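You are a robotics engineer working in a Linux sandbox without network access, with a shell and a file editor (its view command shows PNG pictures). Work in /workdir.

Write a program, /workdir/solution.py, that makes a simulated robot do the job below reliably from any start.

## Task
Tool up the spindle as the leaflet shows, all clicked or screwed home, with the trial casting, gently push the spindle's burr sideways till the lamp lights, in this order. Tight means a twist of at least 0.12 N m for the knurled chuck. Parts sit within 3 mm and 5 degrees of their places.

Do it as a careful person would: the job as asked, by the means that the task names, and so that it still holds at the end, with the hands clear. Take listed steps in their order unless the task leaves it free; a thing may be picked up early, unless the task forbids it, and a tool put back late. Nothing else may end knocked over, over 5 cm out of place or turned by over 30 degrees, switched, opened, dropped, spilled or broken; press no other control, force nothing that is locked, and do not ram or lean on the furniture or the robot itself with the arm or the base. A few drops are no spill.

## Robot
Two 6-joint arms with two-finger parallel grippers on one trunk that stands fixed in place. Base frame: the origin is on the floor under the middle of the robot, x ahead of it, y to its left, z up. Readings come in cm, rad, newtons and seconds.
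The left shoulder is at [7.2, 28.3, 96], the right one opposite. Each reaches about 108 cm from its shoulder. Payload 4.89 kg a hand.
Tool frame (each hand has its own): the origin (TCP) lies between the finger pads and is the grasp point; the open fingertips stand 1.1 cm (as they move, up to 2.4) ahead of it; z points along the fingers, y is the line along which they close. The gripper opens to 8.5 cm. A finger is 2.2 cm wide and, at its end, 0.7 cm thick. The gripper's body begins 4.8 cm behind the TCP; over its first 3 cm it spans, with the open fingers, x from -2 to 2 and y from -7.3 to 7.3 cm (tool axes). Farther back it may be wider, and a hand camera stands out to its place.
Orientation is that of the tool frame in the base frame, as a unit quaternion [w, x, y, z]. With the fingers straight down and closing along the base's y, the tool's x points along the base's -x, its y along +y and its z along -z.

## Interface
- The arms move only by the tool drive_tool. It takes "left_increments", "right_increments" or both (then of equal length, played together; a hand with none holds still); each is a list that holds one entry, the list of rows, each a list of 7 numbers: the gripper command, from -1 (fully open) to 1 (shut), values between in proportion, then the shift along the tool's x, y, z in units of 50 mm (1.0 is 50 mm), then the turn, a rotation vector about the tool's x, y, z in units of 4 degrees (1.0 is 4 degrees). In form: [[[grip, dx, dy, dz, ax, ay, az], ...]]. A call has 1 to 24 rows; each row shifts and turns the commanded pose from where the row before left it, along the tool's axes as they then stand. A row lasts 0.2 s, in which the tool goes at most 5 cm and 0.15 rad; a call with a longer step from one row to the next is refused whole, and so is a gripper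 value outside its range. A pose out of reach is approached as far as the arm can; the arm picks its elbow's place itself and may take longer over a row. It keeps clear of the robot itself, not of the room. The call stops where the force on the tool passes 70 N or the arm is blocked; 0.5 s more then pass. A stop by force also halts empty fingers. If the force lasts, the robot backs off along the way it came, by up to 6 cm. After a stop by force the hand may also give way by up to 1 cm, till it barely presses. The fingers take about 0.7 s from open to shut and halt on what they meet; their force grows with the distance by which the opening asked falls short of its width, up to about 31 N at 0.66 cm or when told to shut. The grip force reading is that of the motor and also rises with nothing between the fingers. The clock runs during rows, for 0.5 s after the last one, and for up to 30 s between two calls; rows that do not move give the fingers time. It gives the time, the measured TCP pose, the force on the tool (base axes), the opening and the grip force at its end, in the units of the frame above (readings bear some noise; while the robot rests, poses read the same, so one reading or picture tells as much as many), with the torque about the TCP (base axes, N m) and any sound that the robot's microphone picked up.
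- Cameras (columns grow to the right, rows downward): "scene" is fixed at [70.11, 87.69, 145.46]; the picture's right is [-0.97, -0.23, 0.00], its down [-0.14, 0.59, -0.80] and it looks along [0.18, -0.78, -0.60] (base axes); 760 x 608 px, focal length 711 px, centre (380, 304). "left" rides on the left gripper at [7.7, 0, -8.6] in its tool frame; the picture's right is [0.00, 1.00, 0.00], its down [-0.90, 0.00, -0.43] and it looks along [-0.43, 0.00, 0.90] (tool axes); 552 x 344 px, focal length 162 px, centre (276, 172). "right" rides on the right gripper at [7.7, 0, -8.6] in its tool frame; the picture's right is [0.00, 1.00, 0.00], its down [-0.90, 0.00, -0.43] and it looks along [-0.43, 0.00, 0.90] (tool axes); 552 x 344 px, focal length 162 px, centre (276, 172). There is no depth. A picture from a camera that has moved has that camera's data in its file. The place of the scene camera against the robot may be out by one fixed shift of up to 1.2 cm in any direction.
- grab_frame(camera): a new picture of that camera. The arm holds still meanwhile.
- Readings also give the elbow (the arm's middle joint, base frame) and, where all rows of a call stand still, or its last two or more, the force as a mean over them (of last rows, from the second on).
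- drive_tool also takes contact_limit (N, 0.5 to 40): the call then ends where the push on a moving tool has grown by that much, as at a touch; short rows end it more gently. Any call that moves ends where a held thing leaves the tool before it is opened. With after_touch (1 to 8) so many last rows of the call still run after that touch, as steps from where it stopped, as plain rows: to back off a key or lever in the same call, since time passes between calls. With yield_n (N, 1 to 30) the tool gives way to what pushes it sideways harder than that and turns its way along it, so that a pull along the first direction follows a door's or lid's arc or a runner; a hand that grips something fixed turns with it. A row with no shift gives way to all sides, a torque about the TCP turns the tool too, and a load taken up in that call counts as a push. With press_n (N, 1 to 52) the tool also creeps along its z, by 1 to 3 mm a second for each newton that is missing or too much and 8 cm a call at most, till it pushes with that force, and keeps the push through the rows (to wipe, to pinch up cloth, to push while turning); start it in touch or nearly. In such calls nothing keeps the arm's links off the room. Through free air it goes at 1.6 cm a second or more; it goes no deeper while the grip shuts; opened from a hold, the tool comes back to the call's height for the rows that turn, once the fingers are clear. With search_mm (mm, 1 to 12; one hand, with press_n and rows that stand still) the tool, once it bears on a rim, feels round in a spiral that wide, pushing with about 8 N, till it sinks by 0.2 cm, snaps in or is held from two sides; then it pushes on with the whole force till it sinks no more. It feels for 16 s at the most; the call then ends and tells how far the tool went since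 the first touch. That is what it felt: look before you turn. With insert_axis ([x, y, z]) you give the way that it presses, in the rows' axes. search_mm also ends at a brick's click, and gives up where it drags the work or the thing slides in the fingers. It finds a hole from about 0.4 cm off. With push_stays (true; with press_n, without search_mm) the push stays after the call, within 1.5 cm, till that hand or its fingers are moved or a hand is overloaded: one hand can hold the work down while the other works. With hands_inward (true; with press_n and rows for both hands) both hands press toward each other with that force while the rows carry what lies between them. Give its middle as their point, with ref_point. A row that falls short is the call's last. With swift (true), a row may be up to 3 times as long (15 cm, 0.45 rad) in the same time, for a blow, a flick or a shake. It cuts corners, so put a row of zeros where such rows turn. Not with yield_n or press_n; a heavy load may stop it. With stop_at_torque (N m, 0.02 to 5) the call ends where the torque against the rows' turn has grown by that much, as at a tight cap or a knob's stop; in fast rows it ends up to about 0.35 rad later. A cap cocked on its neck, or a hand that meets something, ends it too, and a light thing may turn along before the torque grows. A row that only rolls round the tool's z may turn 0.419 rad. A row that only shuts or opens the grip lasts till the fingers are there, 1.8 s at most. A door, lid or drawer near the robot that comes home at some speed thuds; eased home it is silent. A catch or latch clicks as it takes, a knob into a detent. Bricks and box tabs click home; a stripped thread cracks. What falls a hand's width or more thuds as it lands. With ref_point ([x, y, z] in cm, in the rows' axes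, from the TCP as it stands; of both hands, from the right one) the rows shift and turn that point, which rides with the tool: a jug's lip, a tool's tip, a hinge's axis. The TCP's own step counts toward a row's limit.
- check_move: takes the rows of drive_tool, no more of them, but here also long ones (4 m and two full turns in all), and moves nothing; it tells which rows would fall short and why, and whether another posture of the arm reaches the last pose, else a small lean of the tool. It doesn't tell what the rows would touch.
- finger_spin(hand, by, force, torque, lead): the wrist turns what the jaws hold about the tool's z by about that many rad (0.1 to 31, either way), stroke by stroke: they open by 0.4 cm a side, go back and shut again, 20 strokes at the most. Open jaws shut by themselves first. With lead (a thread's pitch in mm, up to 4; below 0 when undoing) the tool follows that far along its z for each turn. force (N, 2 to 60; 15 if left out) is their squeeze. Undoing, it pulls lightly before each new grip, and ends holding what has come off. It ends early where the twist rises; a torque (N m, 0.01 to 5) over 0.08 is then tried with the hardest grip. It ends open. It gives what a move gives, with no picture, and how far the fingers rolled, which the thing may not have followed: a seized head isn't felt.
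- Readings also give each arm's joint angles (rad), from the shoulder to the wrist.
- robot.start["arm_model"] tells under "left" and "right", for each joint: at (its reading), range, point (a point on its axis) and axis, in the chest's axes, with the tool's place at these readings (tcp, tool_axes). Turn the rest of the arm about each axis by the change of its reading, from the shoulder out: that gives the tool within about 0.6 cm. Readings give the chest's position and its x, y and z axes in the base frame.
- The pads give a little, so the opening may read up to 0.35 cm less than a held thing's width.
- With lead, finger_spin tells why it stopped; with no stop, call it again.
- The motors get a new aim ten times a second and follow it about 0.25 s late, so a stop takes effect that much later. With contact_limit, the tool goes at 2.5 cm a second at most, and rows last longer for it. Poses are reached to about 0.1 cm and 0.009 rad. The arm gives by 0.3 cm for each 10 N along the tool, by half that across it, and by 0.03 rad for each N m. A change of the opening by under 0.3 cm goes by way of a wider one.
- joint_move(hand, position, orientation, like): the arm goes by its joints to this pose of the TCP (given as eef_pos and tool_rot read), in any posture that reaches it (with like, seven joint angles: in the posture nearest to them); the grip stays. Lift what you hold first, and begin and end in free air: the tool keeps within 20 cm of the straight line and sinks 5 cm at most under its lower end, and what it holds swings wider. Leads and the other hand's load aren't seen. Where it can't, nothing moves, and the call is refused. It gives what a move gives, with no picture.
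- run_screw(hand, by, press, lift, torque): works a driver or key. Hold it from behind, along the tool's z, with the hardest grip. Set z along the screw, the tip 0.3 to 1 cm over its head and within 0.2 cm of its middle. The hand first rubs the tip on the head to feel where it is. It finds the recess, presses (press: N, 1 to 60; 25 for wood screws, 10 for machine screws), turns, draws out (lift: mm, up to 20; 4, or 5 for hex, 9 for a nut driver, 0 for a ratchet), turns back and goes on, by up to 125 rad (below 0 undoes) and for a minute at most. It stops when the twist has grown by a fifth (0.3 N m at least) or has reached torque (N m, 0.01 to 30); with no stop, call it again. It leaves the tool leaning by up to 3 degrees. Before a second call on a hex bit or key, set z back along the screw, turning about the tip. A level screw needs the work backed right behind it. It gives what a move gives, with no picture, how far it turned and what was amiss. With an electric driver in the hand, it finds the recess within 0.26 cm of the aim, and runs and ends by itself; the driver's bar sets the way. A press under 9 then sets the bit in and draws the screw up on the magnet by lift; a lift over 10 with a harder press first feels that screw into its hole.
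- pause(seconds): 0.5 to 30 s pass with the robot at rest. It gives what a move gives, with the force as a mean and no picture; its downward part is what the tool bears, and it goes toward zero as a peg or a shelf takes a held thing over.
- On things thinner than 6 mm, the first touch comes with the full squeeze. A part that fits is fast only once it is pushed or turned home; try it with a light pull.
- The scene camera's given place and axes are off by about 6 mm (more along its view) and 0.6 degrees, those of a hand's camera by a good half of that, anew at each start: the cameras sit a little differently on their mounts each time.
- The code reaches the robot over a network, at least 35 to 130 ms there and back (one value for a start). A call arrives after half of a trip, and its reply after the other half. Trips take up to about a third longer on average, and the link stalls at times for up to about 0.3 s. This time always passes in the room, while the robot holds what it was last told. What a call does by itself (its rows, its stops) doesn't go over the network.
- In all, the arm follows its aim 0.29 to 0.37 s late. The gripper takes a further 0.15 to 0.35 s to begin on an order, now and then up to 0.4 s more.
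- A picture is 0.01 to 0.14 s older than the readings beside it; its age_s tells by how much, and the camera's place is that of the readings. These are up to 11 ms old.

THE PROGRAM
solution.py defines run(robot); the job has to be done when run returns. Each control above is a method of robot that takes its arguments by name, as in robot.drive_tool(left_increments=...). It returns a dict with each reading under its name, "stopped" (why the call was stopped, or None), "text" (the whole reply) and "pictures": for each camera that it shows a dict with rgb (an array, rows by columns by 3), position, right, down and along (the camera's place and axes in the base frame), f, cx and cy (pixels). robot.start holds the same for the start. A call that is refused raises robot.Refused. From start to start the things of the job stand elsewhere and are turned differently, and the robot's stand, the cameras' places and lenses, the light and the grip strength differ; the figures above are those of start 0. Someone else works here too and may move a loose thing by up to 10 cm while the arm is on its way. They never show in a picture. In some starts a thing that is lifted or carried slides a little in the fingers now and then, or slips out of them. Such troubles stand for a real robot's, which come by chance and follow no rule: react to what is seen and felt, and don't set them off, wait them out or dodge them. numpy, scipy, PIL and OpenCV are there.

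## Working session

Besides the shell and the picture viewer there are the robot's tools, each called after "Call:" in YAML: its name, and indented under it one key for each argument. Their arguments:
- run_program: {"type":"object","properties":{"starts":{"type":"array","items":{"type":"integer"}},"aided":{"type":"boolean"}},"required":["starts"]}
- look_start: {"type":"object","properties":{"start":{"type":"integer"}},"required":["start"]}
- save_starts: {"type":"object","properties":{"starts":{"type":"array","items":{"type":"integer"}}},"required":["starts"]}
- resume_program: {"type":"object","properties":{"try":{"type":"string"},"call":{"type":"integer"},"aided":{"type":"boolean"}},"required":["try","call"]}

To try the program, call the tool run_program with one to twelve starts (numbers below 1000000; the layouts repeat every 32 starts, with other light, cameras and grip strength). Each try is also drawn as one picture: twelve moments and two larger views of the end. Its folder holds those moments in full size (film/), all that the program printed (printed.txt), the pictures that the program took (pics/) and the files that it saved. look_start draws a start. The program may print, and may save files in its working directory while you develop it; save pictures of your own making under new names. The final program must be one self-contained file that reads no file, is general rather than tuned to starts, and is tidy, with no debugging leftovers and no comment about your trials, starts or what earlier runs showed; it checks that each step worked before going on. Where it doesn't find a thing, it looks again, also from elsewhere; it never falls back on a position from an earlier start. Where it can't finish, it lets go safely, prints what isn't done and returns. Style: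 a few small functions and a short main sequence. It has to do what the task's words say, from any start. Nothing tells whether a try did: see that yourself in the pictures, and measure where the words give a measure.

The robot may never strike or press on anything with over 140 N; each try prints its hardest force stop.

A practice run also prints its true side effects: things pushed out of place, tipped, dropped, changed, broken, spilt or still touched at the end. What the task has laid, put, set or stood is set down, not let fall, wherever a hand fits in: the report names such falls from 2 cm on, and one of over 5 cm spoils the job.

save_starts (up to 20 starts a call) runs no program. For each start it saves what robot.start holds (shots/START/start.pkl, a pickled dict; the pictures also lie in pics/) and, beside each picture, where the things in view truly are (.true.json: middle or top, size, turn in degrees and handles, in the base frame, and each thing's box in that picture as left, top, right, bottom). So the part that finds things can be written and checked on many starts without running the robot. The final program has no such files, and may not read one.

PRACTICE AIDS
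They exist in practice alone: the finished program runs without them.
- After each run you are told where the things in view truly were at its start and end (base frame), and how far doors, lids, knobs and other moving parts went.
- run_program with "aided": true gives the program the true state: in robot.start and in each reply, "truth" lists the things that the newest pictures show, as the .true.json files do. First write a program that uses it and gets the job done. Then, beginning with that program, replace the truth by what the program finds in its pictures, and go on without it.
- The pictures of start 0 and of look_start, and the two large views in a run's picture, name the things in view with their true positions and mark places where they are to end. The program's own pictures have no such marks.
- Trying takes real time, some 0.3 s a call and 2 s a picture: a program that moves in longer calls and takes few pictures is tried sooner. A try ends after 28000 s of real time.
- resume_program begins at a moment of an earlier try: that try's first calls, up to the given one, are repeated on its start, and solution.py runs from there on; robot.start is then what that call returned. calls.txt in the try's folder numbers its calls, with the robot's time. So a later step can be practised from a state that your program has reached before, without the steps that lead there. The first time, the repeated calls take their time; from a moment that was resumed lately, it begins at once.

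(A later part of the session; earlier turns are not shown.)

View /workdir/dev/z.png

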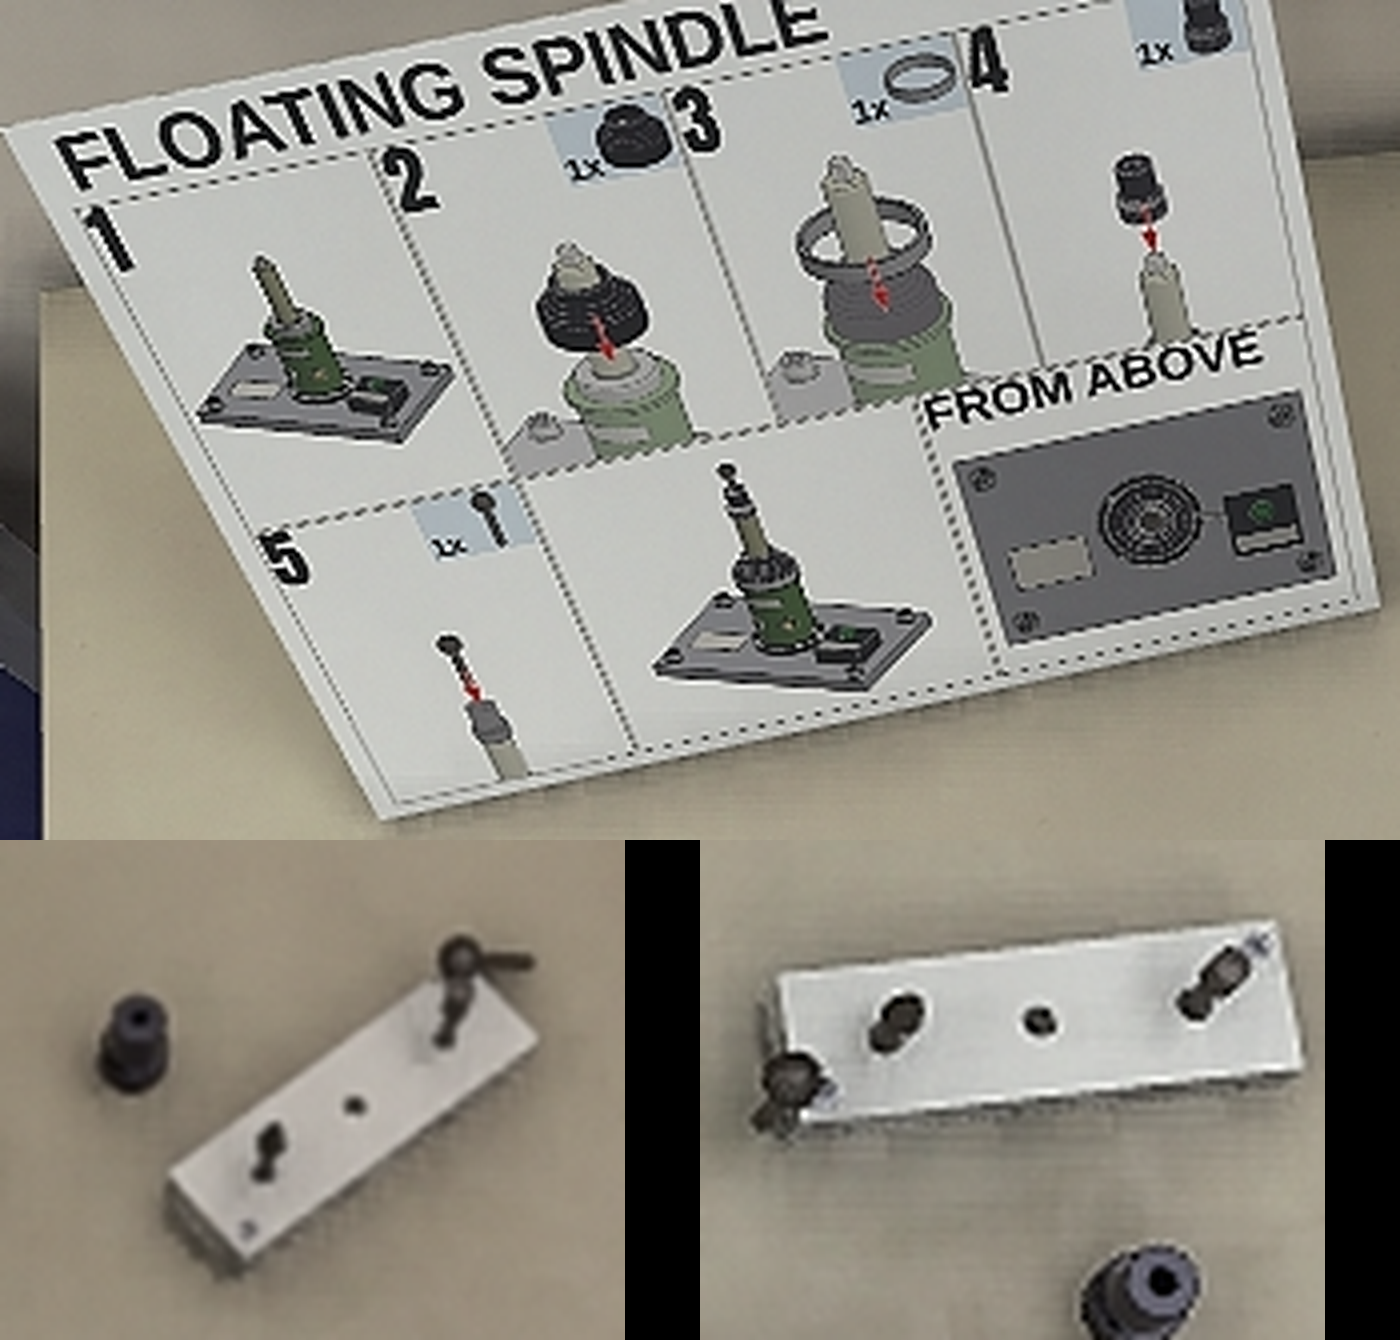

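View /workdir/dev/m1.png

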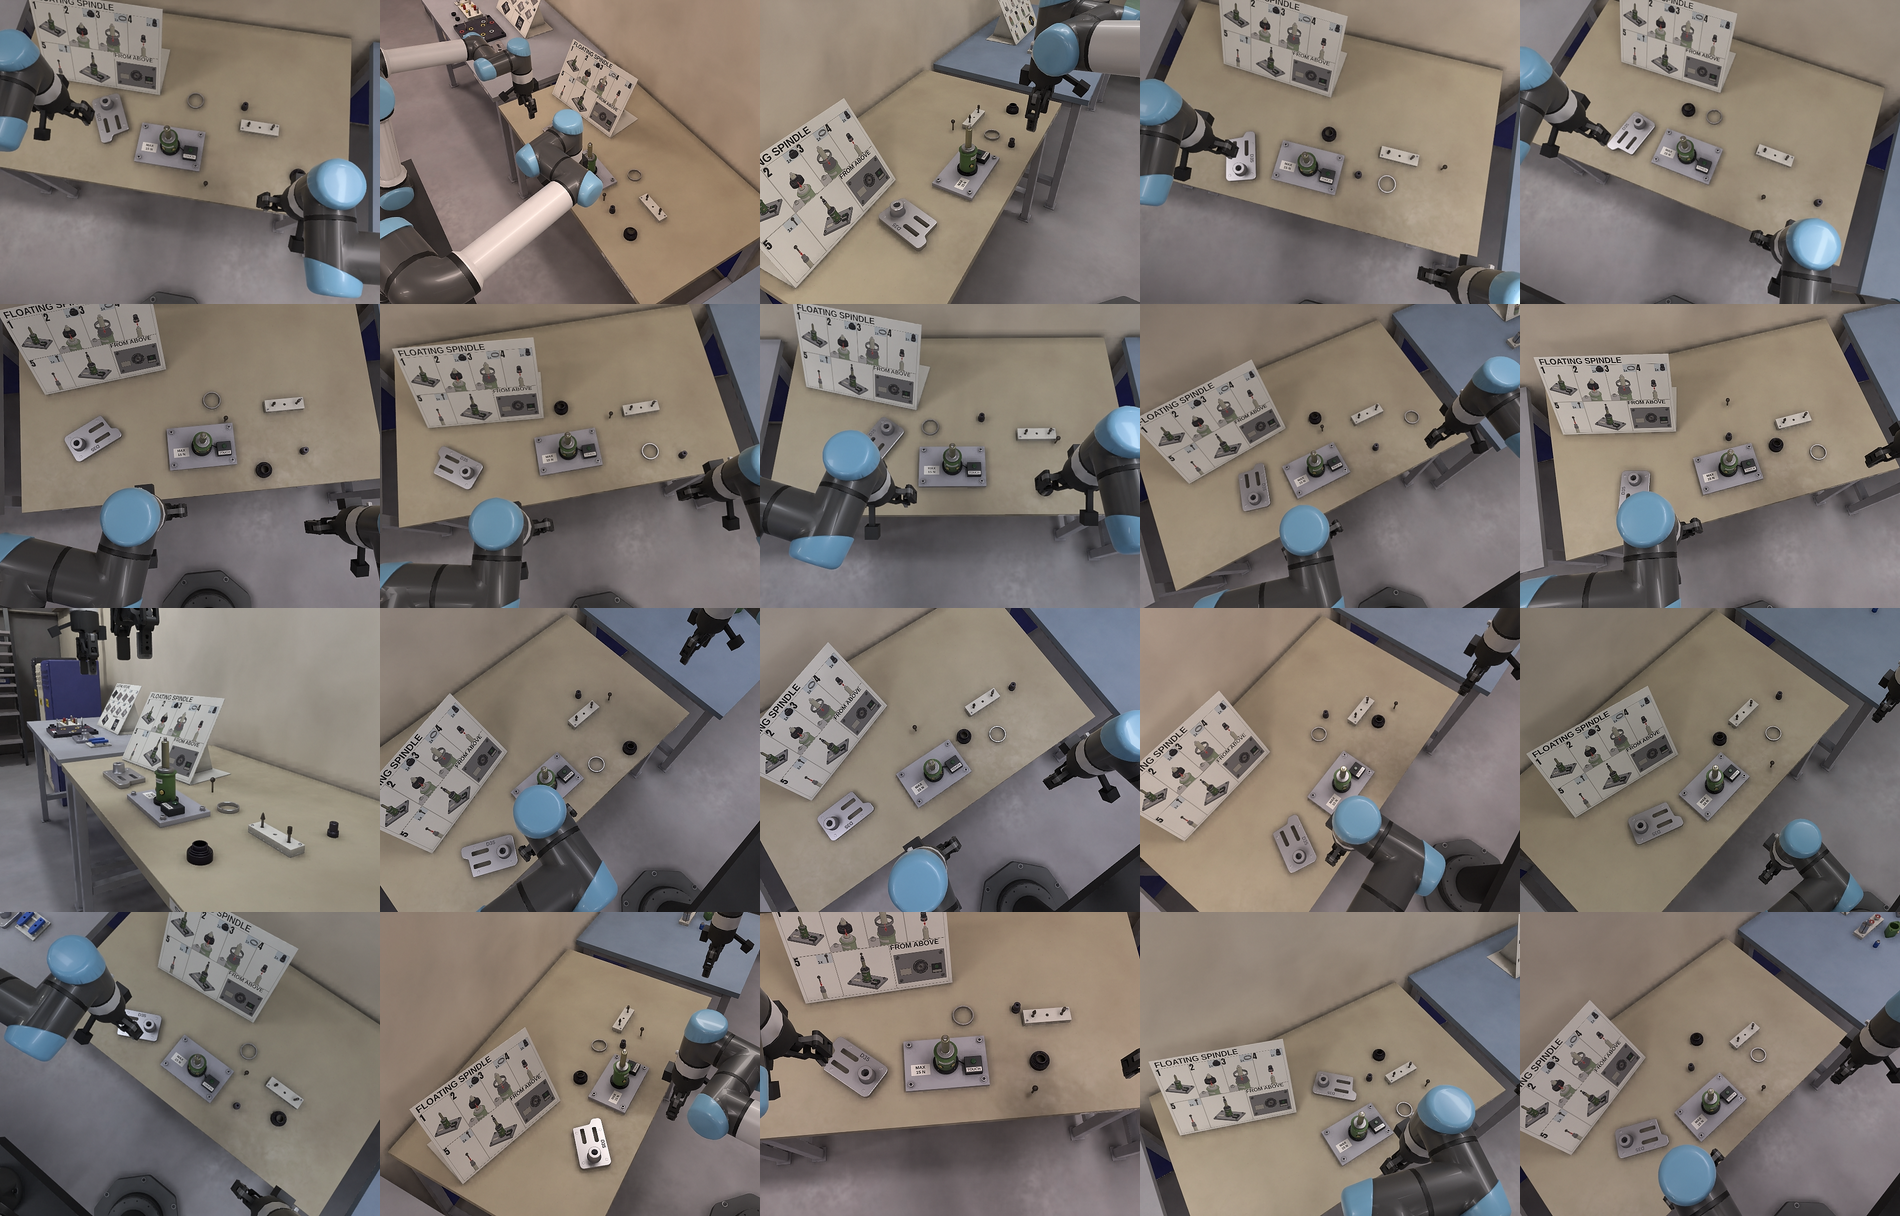

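```bash
cd /workdir; cat > dev/lib0.py <<'E'
import numpy as np, cv2, pickle, time
from scipy.spatial.transform import Rotation as Rot
np.set_printoptions(precision=2, suppress=True, linewidth=200)
UP=np.array([0,0,1.0])
def quat2R(q): return Rot.from_quat([q[1],q[2],q[3],q[0]]).as_matrix()
def R2quat(R):
    q=Rot.from_matrix(R).as_quat(); return [float(q[3]),float(q[0]),float(q[1]),float(q[2])]
def aim(heading,tilt):
    "fingers lean by tilt (deg) toward heading (deg); camera on the heading side (above)"
    h,t=np.radians(heading),np.radians(tilt)
    f=np.array([np.cos(h),np.sin(h),0])
    z=f*np.sin(t)-UP*np.cos(t); x=f*np.cos(t)+UP*np.sin(t)
    return np.column_stack([x,np.cross(z,x),z])
class Arm:
    def __init__(s,robot,hand):
        s.robot,s.hand=robot,hand; s.grip=-1.0; s.take(robot.start)
    def take(s,r):
        s.r=r; h=s.hand
        s.p=np.array(r[h+'_eef_pos'],float); s.R=quat2R(r[h+'_tool_rot'])
        s.F=np.array(r[h+'_ft_force'],float); s.T=np.array(r[h+'_ft_torque'],float); s.w=r[h+'_grip_width']; s.q=np.array(r[h+'_joint angles'])
        return r
    def rows(s,p,R,step=4.5,turn=0.14,p0=None,R0=None):
        p0=s.p if p0 is None else p0; R0=s.R if R0 is None else R0
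        d=np.array(p,float)-p0; rv=Rot.from_matrix(R0.T@R).as_rotvec()
        n=max(1,int(np.ceil(max(np.linalg.norm(d)/step,np.linalg.norm(rv)/turn))))
        out=[]
        for i in range(n):
            Ri=R0@Rot.from_rotvec(rv*i/n).as_matrix()
            out.append([s.grip,*(Ri.T@d/n/5),*(np.degrees(rv)/n/4)])
        return [[float(v) for v in r] for r in out]
    def drive(s,rows,**k):
        for i in range(0,len(rows),24):
            r=s.take(s.robot.drive_tool(**{s.hand+'_increments':[rows[i:i+24]]},**k))
            if r['stopped']: break
        return r
    def go(s,p=None,R=None,step=4.5,**k):
        return s.drive(s.rows(s.p if p is None else p,s.R if R is None else R,step),**k)
    def by(s,d,step=4.5,**k): return s.go(s.p+np.array(d,float),None,step,**k)
    def jaw(s,w):
        s.grip=float(np.clip(1-2*w/8.5,-1,1)); return s.drive([[s.grip,0,0,0,0,0,0]])
    def still(s,n=3,**k): return s.drive([[s.grip,0,0,0,0,0,0]]*n,**k)
    def look(s,cam=None):
        r=s.robot.grab_frame(camera=cam or s.hand); s.last=r; return r['pictures'][cam or s.hand]
    def say(s,tag=''):
        extra=[l for l in s.r['text'].split('\n') if not l.startswith(('left_','right_','chest','t:'))]
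        print(tag,'t',s.r['t'],'p',s.p,'F',s.F,'T',s.T,'w',s.w,'gf',s.r[s.hand+'_grasp_force'],'|',' / '.join(extra))
def truth(r): return {t['name']:t for t in r.get('truth',[])} if isinstance(r.get('truth'),list) else r.get('truth')
E
cat > dev/e1.py <<'E'
def run(robot):
    print(robot.start.keys()); print(robot.start['truth'])
    A=Arm(robot,'right')
    r=A.go([60,-10,105]); print(r.keys(), r['pictures'].keys()); print(r['text'])
    r=robot.joint_move(hand='right',position=[66,8,100],orientation=R2quat(aim(0,45))); A.take(r); print(r['text'])
    A.look(); print(A.last.keys()); print(A.last['text'])
    A.go([80,8,96],aim(0,45)); A.say(); print(A.q); A.look()
    A.go([70,8,96],aim(0,45)); A.say(); A.look()
    A.go([74,8,84],aim(0,80)); A.say(); print(A.q); A.look()
    A.go([66,8,96],aim(0,60)); A.say()
    A.go([72.8,-14.9,90],aim(0,45)); A.go([72.8,-14.9,79]); A.say(); A.look()
    A.go([72.2,-27.5,81]); A.say(); A.look()
    A.go([65.2,-27.5,80]); A.say(); A.look()
    A.look('scene')
E
cat dev/lib0.py dev/e1.py > solution.py
```

```text
(no output)
```

Call:
run_program:
  starts: [0]
  aided: true

```text
start 0: the program ran to its end; ended at 18 s after 18 calls; force stops 0; side effects: none; picture: runs/004_start0/film.png
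truly, at the start (base frame, cm): rubber boot middle [72.2, -27.5, 75.6], turned -175.0 degrees; clamp ring middle [72.8, -14.9, 74.5], turned 118.0 degrees; knurled chuck middle [97.0, 13.2, 75.6], turned -36.0 degrees; round burr middle [90.0, 15.4, 76.4], turned 91.0 degrees; trial casting middle [85.8, 27.5, 76.3], turned 173.0 degrees; test spindle middle [80.0, 8.0, 79.4], turned -90.0 degrees; test spindle nose middle [80.0, 8.0, 88.5], turned to 0.0 degrees (shut -4.0, open 4.0); test spindle gimbal middle [80.0, 8.0, 84.6], turned to 0.0 degrees (shut -4.0, open 4.0)
truly, at the end (base frame, cm): rubber boot middle [72.2, -27.5, 75.6], turned -175.0 degrees; clamp ring middle [81.4, -19.1, 74.5], turned 115.0 degrees; knurled chuck middle [97.0, 13.2, 75.6], turned -36.0 degrees; round burr middle [90.0, 15.4, 76.4], turned 91.0 degrees; trial casting middle [85.8, 27.5, 76.3], turned 173.0 degrees; test spindle middle [80.0, 8.0, 79.4], turned -90.0 degrees; barrel burr middle [91.5, -25.0, 76.8], turned -90.0 degrees; tapered burr middle [91.5, -17.0, 76.9], turned -90.0 degrees; test spindle gimbal middle [80.0, 8.0, 84.6], turned to 0.0 degrees (shut -4.0, open 4.0); test spindle nose middle [80.0, 8.0, 88.5], turned to 0.0 degrees (shut -4.0, open 4.0)
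truly, parts that move: test spindle nose turns from -4 (shut) to 4 (open) degrees: 0 at the start, 0 to 0 on the way, 0 at the end; test spindle gimbal turns from -4 (shut) to 4 (open) degrees: 0 at the start, 0 to 0 on the way, 0 at the end
_grasp_force: 0.0
right_joint angles: [0.319, 0.312, 0.0, 1.447, 1.758, 1.571, 0.319]
right_elbow: [18.58, -37.16, 136.25]
right joints allow a turn about the tool's z of: [2.618, -3.316]
chest position: [0.0, -0.0, 96.01]
chest axes: [[1.0, 0.0001, 0.0], [-0.0001, 1.0, 0.0], [0.0, 0.0, 1.0]]
t: 5.9
left_eef_pos: [62.75, 33.43, 113.47]
left_tool_rot: [0.0, 0.0, 1.0, 0.0]
left_ft_force: [0.2, 0.6, -0.3]
left_ft_torque: [0.01, 0.01, -0.01]
left_grip_width: 8.51
left_grasp_force: 0.0
left_joint angles: [-0.086, 0.155, 0.0, 1.422, 1.58, 1.571, -0.086]
left_elbow: [12.56, 42.02, 138.11]
right_eef_pos: [66.01, 8.03, 100.04]
right_tool_rot: [0.001, 0.924, 0.0, 0.384]
right_ft_force: [-1.2, -0.2, -0.1]
right_ft_torque: [-0.01, 0.02, -0.01]
right_grip_width: 8.53
right_grasp_force: 0.0
right_joint angles: [0.658, 0.581, 0.0, 1.543, 2.794, 2.021, -2.641]
right_elbow: [24.14, -27.42, 131.53]
chest position: [0.0, -0.0, 96.01]
chest axes: [[1.0, 0.0, 0.0], [0.0, 1.0, 0.0], [0.0, 0.0, 1.0]]
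dict_keys(['stopped', 'text', 'taken', 'truth', 'pictures'])
taken
 t 7.6 p [79.67  8.29 95.93] F [ 0.2 -0.2 -0.4] T [-0.03  0.02 -0.06] w 8.53 gf 0.0 | right joints allow a turn about the tool's z of: [5.76, -0.175]
[ 0.55  0.85  0.    1.19  2.74  1.94 -2.73]
 t 9.0 p [70.39  7.72 95.82] F [-0.9 -0.3  0.3] T [ 0.02 -0.02  0.03] w 8.53 gf 0.1 | right joints allow a turn about the tool's z of: [5.585, -0.349]
 t 10.9 p [74.09  8.2  84.1 ] F [ 0.5  0.  -0.5] T [-0.01  0.01  0.04] w 8.53 gf 0.1 | right joints allow a turn about the tool's z of: [5.934, 0.0]
[ 0.65  1.23  0.    1.27  3.85  2.21 -3.01]
 t 12.4 p [65.71  7.78 96.27] F [ 0.3 -0.1 -0.6] T [ 0.04  0.   -0.03] w 8.53 gf 0.0 | right joints allow a turn about the tool's z of: [5.76, -0.175]
 t 15.6 p [ 72.68 -14.88  79.12] F [-0.7  0.2 -0.1] T [ 0.01  0.01 -0.01] w 8.53 gf 0.0 | right joints allow a turn about the tool's z of: [5.934, 0.0]
 t 17.0 p [ 72.39 -23.55  80.22] F [-0.8  0.2  0.5] T [0.01 0.01 0.02] w 8.53 gf 0.1 | right hand out of reach, approached as far as the arm can: row 3 (row 3: joint 6 at its end (1 is at the shoulder); short by 4.1 cm and 0.017 rad) / right joints allow a turn about the tool's z of: [6.109, 0.0]
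 t 17.9 p [ 69.71 -24.93  80.22] F [ 0.  -0.8  0.8] T [ 0.01 -0.01  0.  ] w 8.53 gf 0.0 | right hand out of reach, approached as far as the arm can: row 1 (row 1: joint 6 at its end (1 is at the shoulder); short by 1.1 cm and 0.017 rad) / right joints allow a turn about the tool's z of: [6.109, 0.0]
```

```bash
cd /workdir; ls runs/004_start0 runs/004_start0/pics; head -c 2500 runs/004_start0/printed.txt; echo; cat runs/004_start0/calls.txt | cut -c1-150
```

```text
runs/004_start0:
calls.txt
film
film.png
pics
printed.txt
solution.py

runs/004_start0/pics:
000_left.json
000_left.png
000_right.json
000_right.png
000_scene.json
000_scene.png
004_right.json
004_right.png
006_right.json
006_right.png
008_right.json
008_right.png
010_right.json
010_right.png
015_right.json
015_right.png
017_right.json
017_right.png
020_right.json
020_right.png
021_scene.json
021_scene.png
dict_keys(['stopped', 'text', 't', 'left_eef_pos', 'left_tool_rot', 'left_ft_force', 'left_ft_torque', 'left_grip_width', 'left_grasp_force', 'left_joint angles', 'left_elbow', 'right_eef_pos', 'right_tool_rot', 'right_ft_force', 'right_ft_torque', 'right_grip_width', 'right_grasp_force', 'right_joint angles', 'right_elbow', 'chest position', 'chest axes', 'truth', 'pictures', 'arm_model'])
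[{'name': 'rubber boot', 'centre': [72.2, -27.5, 75.6], 'size': [5.2, 5.2, 3.2], 'yaw': -175.0, 'tilt': 0, 'foot_top_z': [74.0, 77.2]}, {'name': 'clamp ring', 'centre': [72.8, -14.9, 74.5], 'size': [5.9, 5.9, 1.1], 'yaw': 118.0, 'tilt': 0, 'foot_top_z': [74.0, 75.1]}, {'name': 'knurled chuck', 'centre': [97.0, 13.2, 75.6], 'size': [2.4, 2.4, 3.2], 'yaw': -36.0, 'tilt': 0, 'foot_top_z': [74.0, 77.2]}, {'name': 'round burr', 'centre': [90.0, 15.4, 76.4], 'size': [1.6, 1.6, 4.8], 'yaw': 91.0, 'tilt': 0, 'foot_top_z': [74.0, 78.7]}, {'name': 'trial casting', 'centre': [85.8, 27.5, 76.3], 'size': [17.0, 10.0, 4.6], 'yaw': 173.0, 'tilt': 0, 'foot_top_z': [74.0, 78.6], 'handles': [[80.8, 28.1, 77.4]]}, {'name': 'test spindle', 'centre': [80.0, 8.0, 79.4], 'size': [22.0, 14.0, 10.9], 'yaw': -90.0, 'tilt': 0, 'foot_top_z': [74.0, 84.9]}, {'name': 'test spindle nose', 'centre': [80.0, 8.0, 88.5], 'moves': 'turns', 'axis': [0.0, 1.0, 0.0], 'pivot': [80.0, 8.0, 84.6], 'now': 0.0, 'shut_open': [-4.0, 4.0]}, {'name': 'test spindle gimbal', 'centre': [80.0, 8.0, 84.6], 'moves': 'turns', 'axis': [1.0, 0.0, 0.0], 'pivot': [80.0, 8.0, 84.6], 'now': 0.0, 'shut_open': [-4.0, 4.0]}]
dict_keys(['stopped', 'text', 't', 'left_eef_pos', 'left_tool_rot', 'left_ft_force', 'left_ft_torque', 'left_grip_width', 'left_grasp_force', 'left_joint angles', 'left_elbow', 'right_eef_pos', 'right_tool_rot', 'right_ft_force', 'right_ft_torque', 'right_grip_width', 'right_grasp_force', 'right_joint angles', 'right_elbow', "right joints allow a turn about the tool's z of", 'chest position', 'chest axes', 'truth', 'pictures']) dict_keys([])
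t: 1.7
left_eef_pos: [62.75, 33.46, 113.47]
left_tool_rot: [0.0, 0.0, 1.0, 0.0]
left_ft_force: [0.4, -0.2, 0.4]
left_ft_torque: [0.03, 0.03, 0.03]
left_grip_width: 8.51
left_grasp_force: 0.0
left_joint angles: [-0.086, 0.155, 0.0, 1.422, 1.58, 1.571, -0.086]
left_elbow: [12.56, 42.02, 138.11]
right_eef_pos: [60.22, -9.92, 104.89]
right_tool_rot: [0.0, 0.0, 1.0, 0.0]
right_ft_force: [-0.7, 0.2, -0.1]
right_ft_torque: [-0.01, -0.01, 0.02]
right_grip_width: 8.53
right_grasp_for
1 1.7 s drive_tool
2 5.9 s joint_move
3 5.9 s grab_frame
4 7.6 s drive_tool
5 7.6 s grab_frame
6 9.0 s drive_tool
7 9.0 s grab_frame
8 10.9 s drive_tool
9 10.9 s grab_frame
10 12.4 s drive_tool
11 14.3 s drive_tool
12 15.6 s drive_tool
13 15.7 s grab_frame
14 17.0 s drive_tool
15 17.0 s grab_frame
16 17.9 s drive_tool
17 18.0 s grab_frame
18 18.0 s grab_frame
```

View /workdir/runs/004_start0/film.png

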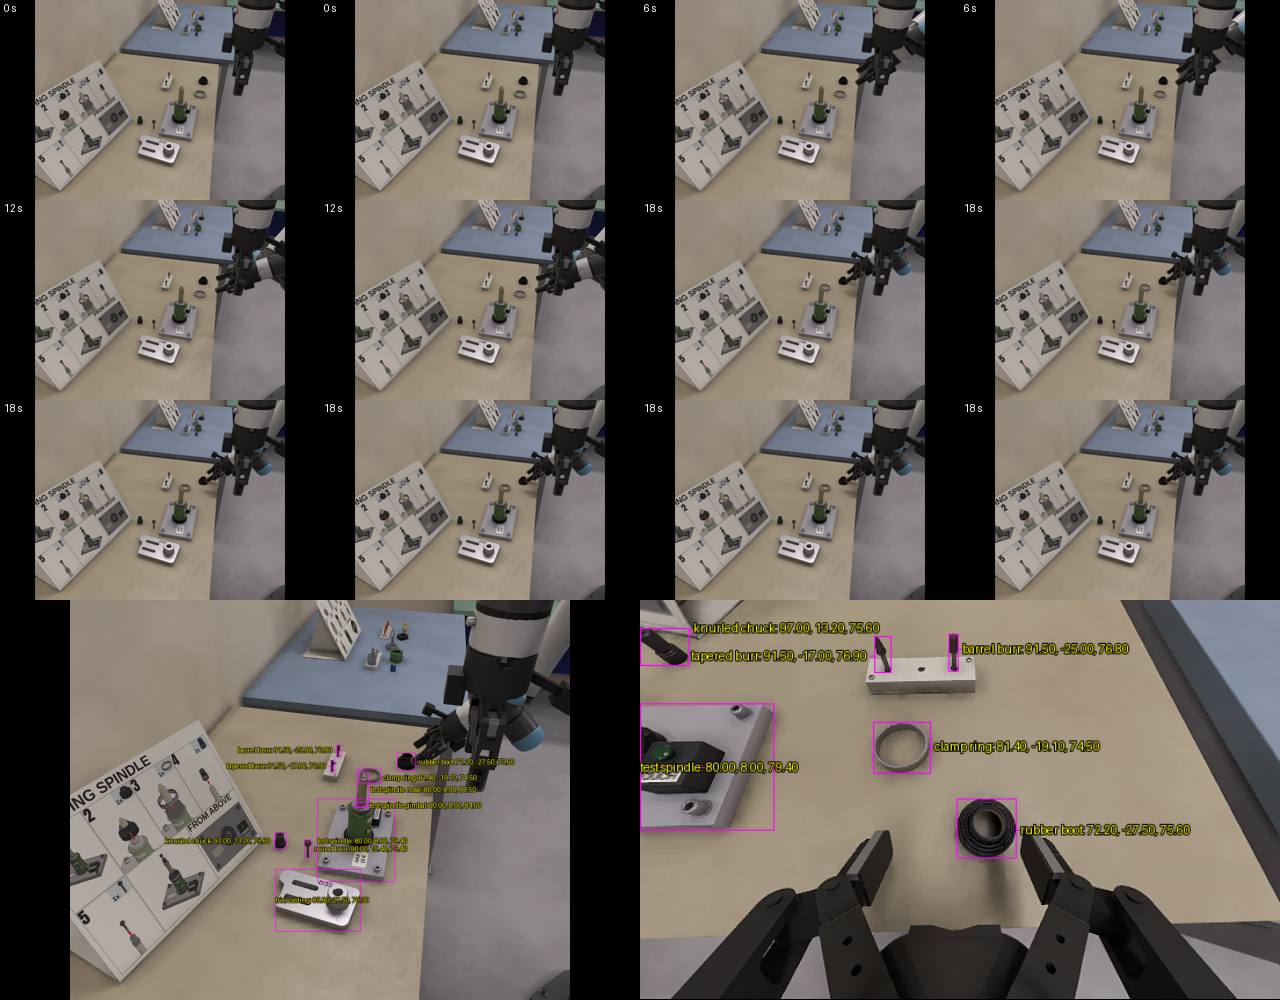

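```bash
cd /workdir; cat > dev/mont.py <<'E'
import sys,glob
from PIL import Image, ImageDraw
def mont(files,out,cols=3,scale=1.0,crop=None):
    ims=[]
    for f in files:
        im=Image.open(f).convert('RGB')
        if crop: im=im.crop(crop)
        im=im.resize((int(im.width*scale),int(im.height*scale)),Image.LANCZOS)
        ImageDraw.Draw(im).text((3,3),f.split('/')[-1],fill=(255,255,0)); ims.append(im)
    w=max(i.width for i in ims);h=max(i.height for i in ims)
    W=Image.new('RGB',(w*min(cols,len(ims)),h*((len(ims)+cols-1)//cols)))
    for i,im in enumerate(ims): W.paste(im,((i%cols)*w,(i//cols)*h))
    W.save(out)
if __name__=='__main__':
    cols=int(sys.argv[1]); sc=float(sys.argv[2]); crop=None if sys.argv[3]=='-' else tuple(map(int,sys.argv[3].split(',')))
    mont(sys.argv[4:],'dev/v.png',cols,sc,crop)
E
python3 dev/mont.py 3 2 140,0,420,280 runs/004_start0/pics/0{04,06,08,10,15,20}_right.png
```

```text
(no output)
```

View /workdir/dev/v.png

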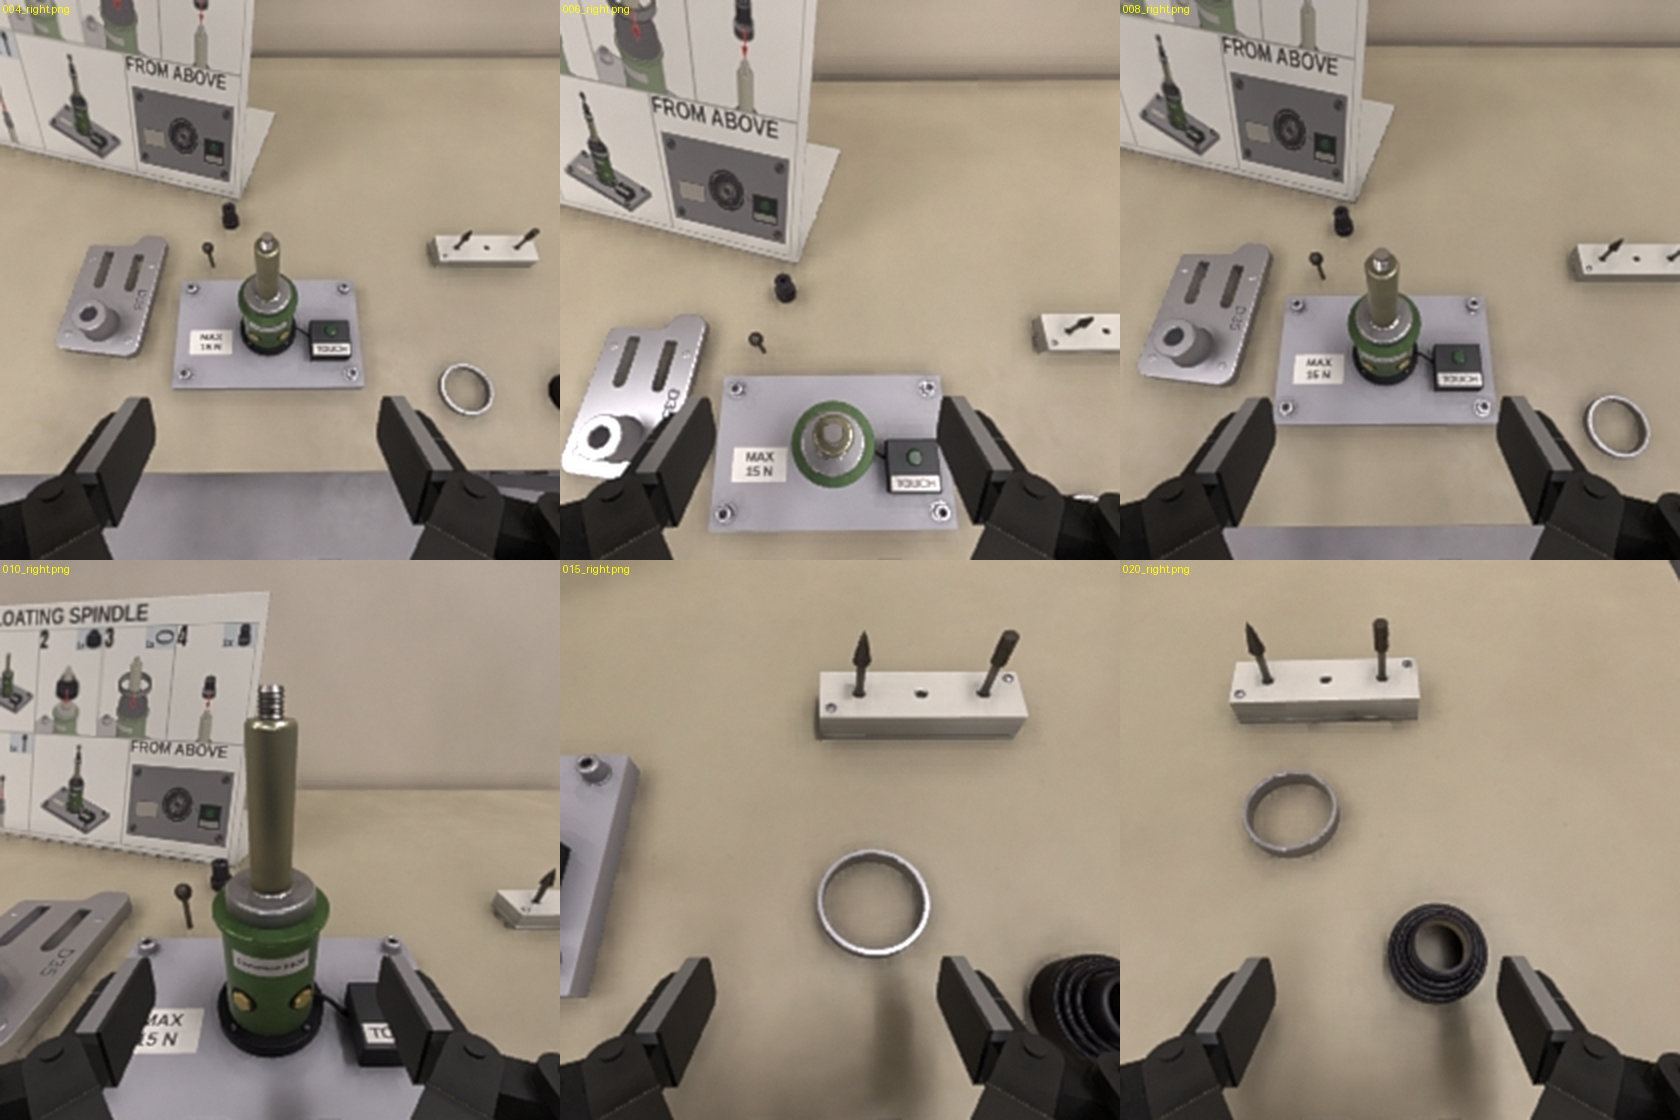

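```bash
cd /workdir; cat > dev/util.py <<'E'
import json,numpy as np,cv2,pickle
from PIL import Image
np.set_printoptions(precision=3, suppress=True, linewidth=200)
def load(path):
    p=json.load(open(path.replace('.png','.json')))
    for k in ('position','right','down','along'): p[k]=np.array(p[k])
    p['rgb']=np.array(Image.open(path).convert('RGB')); return p
def rectify(p,origin,ex,ey,xr,yr,s=40):
    xs=np.arange(xr[0],xr[1],1/s); ys=np.arange(yr[1],yr[0],-1/s)
    X,Y=np.meshgrid(xs,ys); P=np.array(origin)+X[...,None]*np.array(ex)+Y[...,None]*np.array(ey)-p['position']
    z=P@p['along']; u=p['cx']+p['f']*(P@p['right'])/z-0.5; v=p['cy']+p['f']*(P@p['down'])/z-0.5
    im=cv2.remap(p['rgb'],u.astype('f4'),v.astype('f4'),cv2.INTER_CUBIC)
    for x in range(int(np.ceil(xr[0])),int(xr[1])+1):
        c=int((x-xr[0])*s); cv2.line(im,(c,0),(c,12),(255,0,0),1); cv2.putText(im,str(x),(c+2,22),0,0.35,(255,0,0))
        for y in range(int(np.ceil(yr[0])),int(yr[1])+1): cv2.circle(im,(c,int((yr[1]-y)*s)),1,(0,255,255),-1)
    for y in range(int(np.ceil(yr[0])),int(yr[1])+1):
        c=int((yr[1]-y)*s); cv2.line(im,(0,c),(12,c),(255,0,0),1); cv2.putText(im,str(y),(14,c+4),0,0.35,(255,0,0))
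    return im
E
python3 - <<'E'
import sys; sys.path.insert(0,'dev')
from util import *
from lib0 import quat2R
for s in range(4):
    d=pickle.load(open(f'shots/{s}/start.pkl','rb'))
    for h in ('left','right'):
        R=quat2R(d[h+'_tool_rot']); p=d['pictures'][h]
        print(s,h,R.T@(p['position']-d[h+'_eef_pos']),R.T@p['along'],R.T@p['right'])
p=load('runs/004_start0/pics/010_right.png'); print(p['position'])
a=rectify(p,[80,8,0],[0,-1,0],[0,0,1],(-5,5),(74,95),45)
p=load('runs/004_start0/pics/006_right.png'); print(p['position'])
b=rectify(p,[80,8,75.2],[0,-1,0],[1,0,0],(-12,12),(-10.5,10.5),45)
Image.fromarray(np.hstack([a,b[:a.shape[0]]])).save('dev/v.png')
E
```

```text
0 left [ 7.71 -0.07 -8.54] [-0.43 -0.    0.9 ] [0. 1. 0.]
0 right [ 7.56 -0.06 -8.56] [-0.43  0.    0.9 ] [-0.  1. -0.]
1 left [ 7.64 -0.02 -8.54] [-0.43  0.    0.9 ] [-0.  1. -0.]
1 right [ 7.63  0.1  -8.58] [-0.43  0.    0.9 ] [ 0.  1. -0.]
2 left [ 7.71 -0.09 -8.51] [-0.43 -0.    0.9 ] [0. 1. 0.]
2 right [ 7.55  0.02 -8.57] [-0.43 -0.    0.9 ] [0. 1. 0.]
3 left [ 7.65  0.05 -8.52] [-0.43  0.    0.9 ] [0. 1. 0.]
3 right [ 7.79  0.04 -8.58] [-0.43  0.    0.9 ] [ 0.  1. -0.]
[67.08  8.18 93.11]
[ 79.14   8.18 107.47]
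```

View /workdir/dev/v.png

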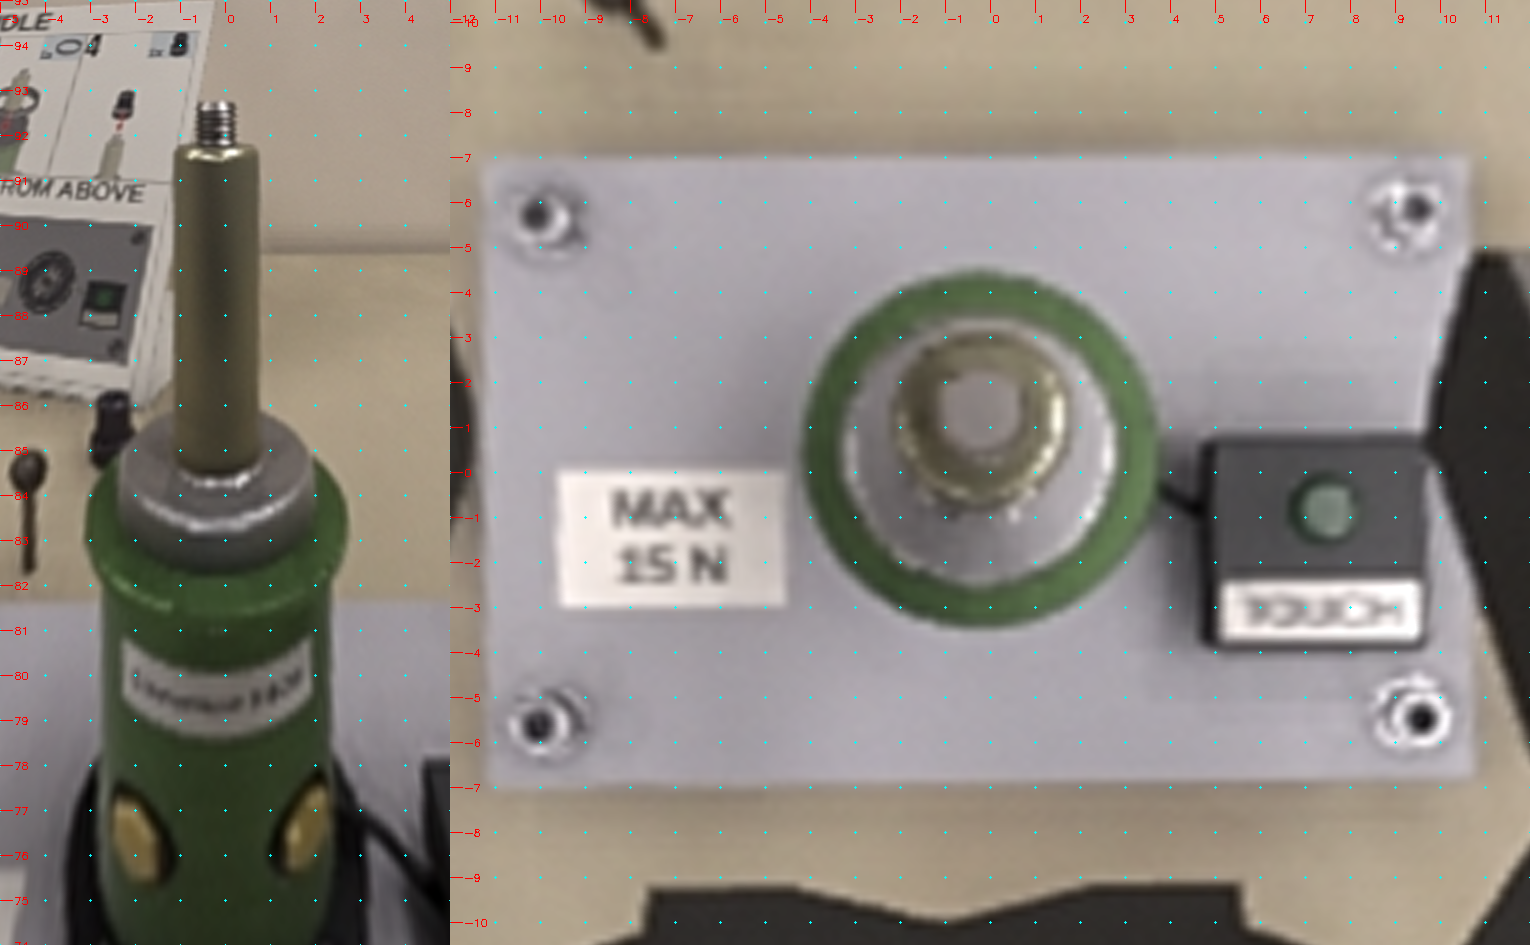

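```bash
cd /workdir; cat >> dev/lib0.py <<'E'
def fine(A,p,R=None,n=3):
    R=A.R if R is None else R
    A.drive(A.rows(p,R)+[[A.grip,0,0,0,0,0,0]]*2)
    for i in range(n):
        e=np.linalg.norm(A.p-p); a=np.linalg.norm(Rot.from_matrix(A.R.T@R).as_rotvec())
        if e<0.03 and a<0.004: break
        A.drive(A.rows(p,R)+[[A.grip,0,0,0,0,0,0]]*2)
def where(A,name):
    A.look(); 
    T={t['name']:t for t in A.last['truth']}
    if name not in T:
        A.look('scene'); T={t['name']:t for t in A.last['truth']}
    print('   truth',T.get(name)); return np.array(T[name]['centre']) if name in T else None
E
cat > dev/e2.py <<'E'
def run(robot):
    A=Arm(robot,'right')
    R=aim(70,45)
    A.go([70,-25,100],R); A.say('go'); print(A.q,Rot.from_matrix(A.R.T@R).as_rotvec()*57.3)
    A.take(robot.pause(seconds=0.5)); A.say('pause')
    A.take(robot.pause(seconds=1)); A.say('pause')
    A.still(2); A.say('still')
    A.still(2); A.say('still')
    A.by([0,10,0]); A.say('by 10')
    A.still(2); A.say('still')
    A.by([0,-10,0],step=1); A.say('by -10 slow')
    A.still(2); A.say('still')
    for i in range(3):
        A.by([0.1,0,0]); A.say('by .1')
    fine(A,[75,-13,90],R); A.say('fine'); print(Rot.from_matrix(A.R.T@R).as_rotvec()*57.3)
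    c=where(A,'rubber boot')
    A.jaw(6.5); A.say('jaw')
    fine(A,[c[0],c[1],80],R); c=where(A,'rubber boot')
    f=np.array([np.cos(np.radians(70)),np.sin(np.radians(70)),0])
    fine(A,np.array([c[0],c[1],77.5])-0.5*f,R); A.say('pre'); A.look()
    A.by([0,0,-3],step=0.2,contact_limit=4); A.say('touch table'); A.look()
    A.by([0,0,0.25]); A.say('up')
    A.jaw(0); A.say('shut'); A.look()
    A.by([0,0,3]); A.say('lift'); where(A,'rubber boot')
E
cat dev/lib0.py dev/e2.py > solution.py
```

```text
(no output)
```

Call:
run_program:
  starts: [1]
  aided: true

```text
start 1: the program ran to its end; ended at 44 s after 35 calls; force stops 0; side effects: ts boot is still touched; picture: runs/005_start1/film.png
truly, at the start (base frame, cm): rubber boot middle [75.3, -12.7, 75.6], turned 40.0 degrees; clamp ring middle [95.4, -8.4, 74.5], turned -51.0 degrees; knurled chuck middle [66.3, -28.7, 75.6], turned -77.0 degrees; round burr middle [74.2, -25.1, 76.4], turned -161.0 degrees; trial casting middle [74.0, 26.6, 76.3], turned 179.0 degrees; test spindle middle [75.0, 8.0, 79.4], turned -90.0 degrees; test spindle nose middle [75.0, 8.0, 88.5], turned to 0.0 degrees (shut -4.0, open 4.0); barrel burr middle [86.5, -25.0, 76.8], turned -90.0 degrees; test spindle gimbal middle [75.0, 8.0, 84.6], turned to 0.0 degrees (shut -4.0, open 4.0); tapered burr middle [86.5, -17.0, 76.9], turned -90.0 degrees
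truly, at the end (base frame, cm): rubber boot middle [75.2, -12.8, 78.4], turned 40.0 degrees; clamp ring middle [95.4, -8.4, 74.5], turned -51.0 degrees; knurled chuck middle [66.3, -28.7, 75.6], turned -77.0 degrees; round burr middle [74.2, -25.1, 76.4], turned -161.0 degrees; trial casting middle [74.0, 26.6, 76.3], turned 179.0 degrees; test spindle middle [75.0, 8.0, 79.4], turned -90.0 degrees; tapered burr middle [86.5, -17.0, 76.9], turned -90.0 degrees; barrel burr middle [86.5, -25.0, 76.8], turned -90.0 degrees; test spindle gimbal middle [75.0, 8.0, 84.6], turned to 0.0 degrees (shut -4.0, open 4.0); test spindle nose middle [75.0, 8.0, 88.5], turned to 0.0 degrees (shut -4.0, open 4.0)
truly, parts that move: test spindle nose turns from -4 (shut) to 4 (open) degrees: 0 at the start, 0 to 0 on the way, 0 at the end; test spindle gimbal turns from -4 (shut) to 4 (open) degrees: 0 at the start, 0 to 0 on the way, 0 at the end
 [ 70.08 -24.86 100.09] F [0.6 0.6 0. ] T [ 0.01 -0.01  0.03] w 8.52 gf 0.0 | right joints allow a turn about the tool's z of: [1.222, -4.712]
still t 15.4 p [ 70.07 -24.85 100.08] F [ 0.1 -0.1  0.3] T [-0.02  0.02  0.02] w 8.52 gf 0.0 | right joints allow a turn about the tool's z of: [1.222, -4.712]
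by .1 t 16.4 p [ 70.13 -25.   100.12] F [-0.6 -1.  -0.1] T [ 0.02 -0.02  0.01] w 8.52 gf 0.1 | right joints allow a turn about the tool's z of: [1.222, -4.712]
by .1 t 17.3 p [ 70.24 -24.99 100.11] F [-0.8 -0.4  0.4] T [ 0.01 -0.03 -0.03] w 8.52 gf 0.1 | right joints allow a turn about the tool's z of: [1.222, -4.712]
by .1 t 18.3 p [ 70.33 -25.11 100.1 ] F [ 0.5 -0.4  0.7] T [-0.01  0.02  0.01] w 8.52 gf 0.1 | right joints allow a turn about the tool's z of: [1.222, -4.712]
fine t 24.4 p [ 75.06 -13.    89.99] F [0.3 0.1 0.2] T [0.02 0.   0.01] w 8.52 gf 0.1 | right joints allow a turn about the tool's z of: [0.873, -5.061]
[ 0.32 -0.24  0.2 ]
   truth {'name': 'rubber boot', 'centre': [75.3, -12.7, 75.6], 'size': [5.2, 5.2, 3.2], 'yaw': 40.0, 'tilt': 0, 'foot_top_z': [74.0, 77.2]}
jaw t 25.9 p [ 75.06 -13.    89.99] F [ 1.1  1.  -0.5] T [-0.03  0.01 -0.01] w 6.56 gf 0.0 | right joints allow a turn about the tool's z of: [0.873, -5.061]
   truth {'name': 'rubber boot', 'centre': [75.3, -12.7, 75.6], 'size': [5.2, 5.2, 3.2], 'yaw': 40.0, 'tilt': 0, 'foot_top_z': [74.0, 77.2]}
pre t 37.3 p [ 75.08 -13.16  77.52] F [-0.7 -0.4  1.2] T [-0.02  0.01 -0.01] w 6.56 gf 0.1 | right joints allow a turn about the tool's z of: [1.047, -5.061]
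touch table t 40.1 p [ 75.14 -13.1   76.03] F [-0.6  0.5  1.8] T [ 0.   -0.03  0.02] w 6.56 gf 0.5 | right joints allow a turn about the tool's z of: [1.047, -5.061] / stopped in row 10 (right hand): the force on the tool changed by as much as was asked; the commanded pose now lies on the row's line, as far along as the tool got
up t 41.2 p [ 75.03 -13.07  76.23] F [ 0.2 -0.4  0.2] T [ 0.02 -0.04 -0.02] w 6.56 gf 0.1 | right joints allow a turn about the tool's z of: [1.047, -5.061]
shut t 43.2 p [ 75.04 -13.08  76.25] F [0.3 0.4 1.2] T [-0.02 -0.02 -0.03] w 5.19 gf 35.2 | right joints allow a turn about the tool's z of: [1.047, -5.061]
lift t 44.3 p [ 75.02 -13.19  79.05] F [-0.4  0.4  0. ] T [-0.04  0.02 -0.01] w 5.19 gf 34.8 | right joints allow a turn about the tool's z of: [1.047, -5.061]
   truth {'name': 'rubber boot', 'centre': [75.2, -12.8, 78.4], 'size': [5.2, 5.2, 3.2], 'yaw': 40.0, 'tilt': 0, 'foot_top_z': [76.8, 80.0]}
```

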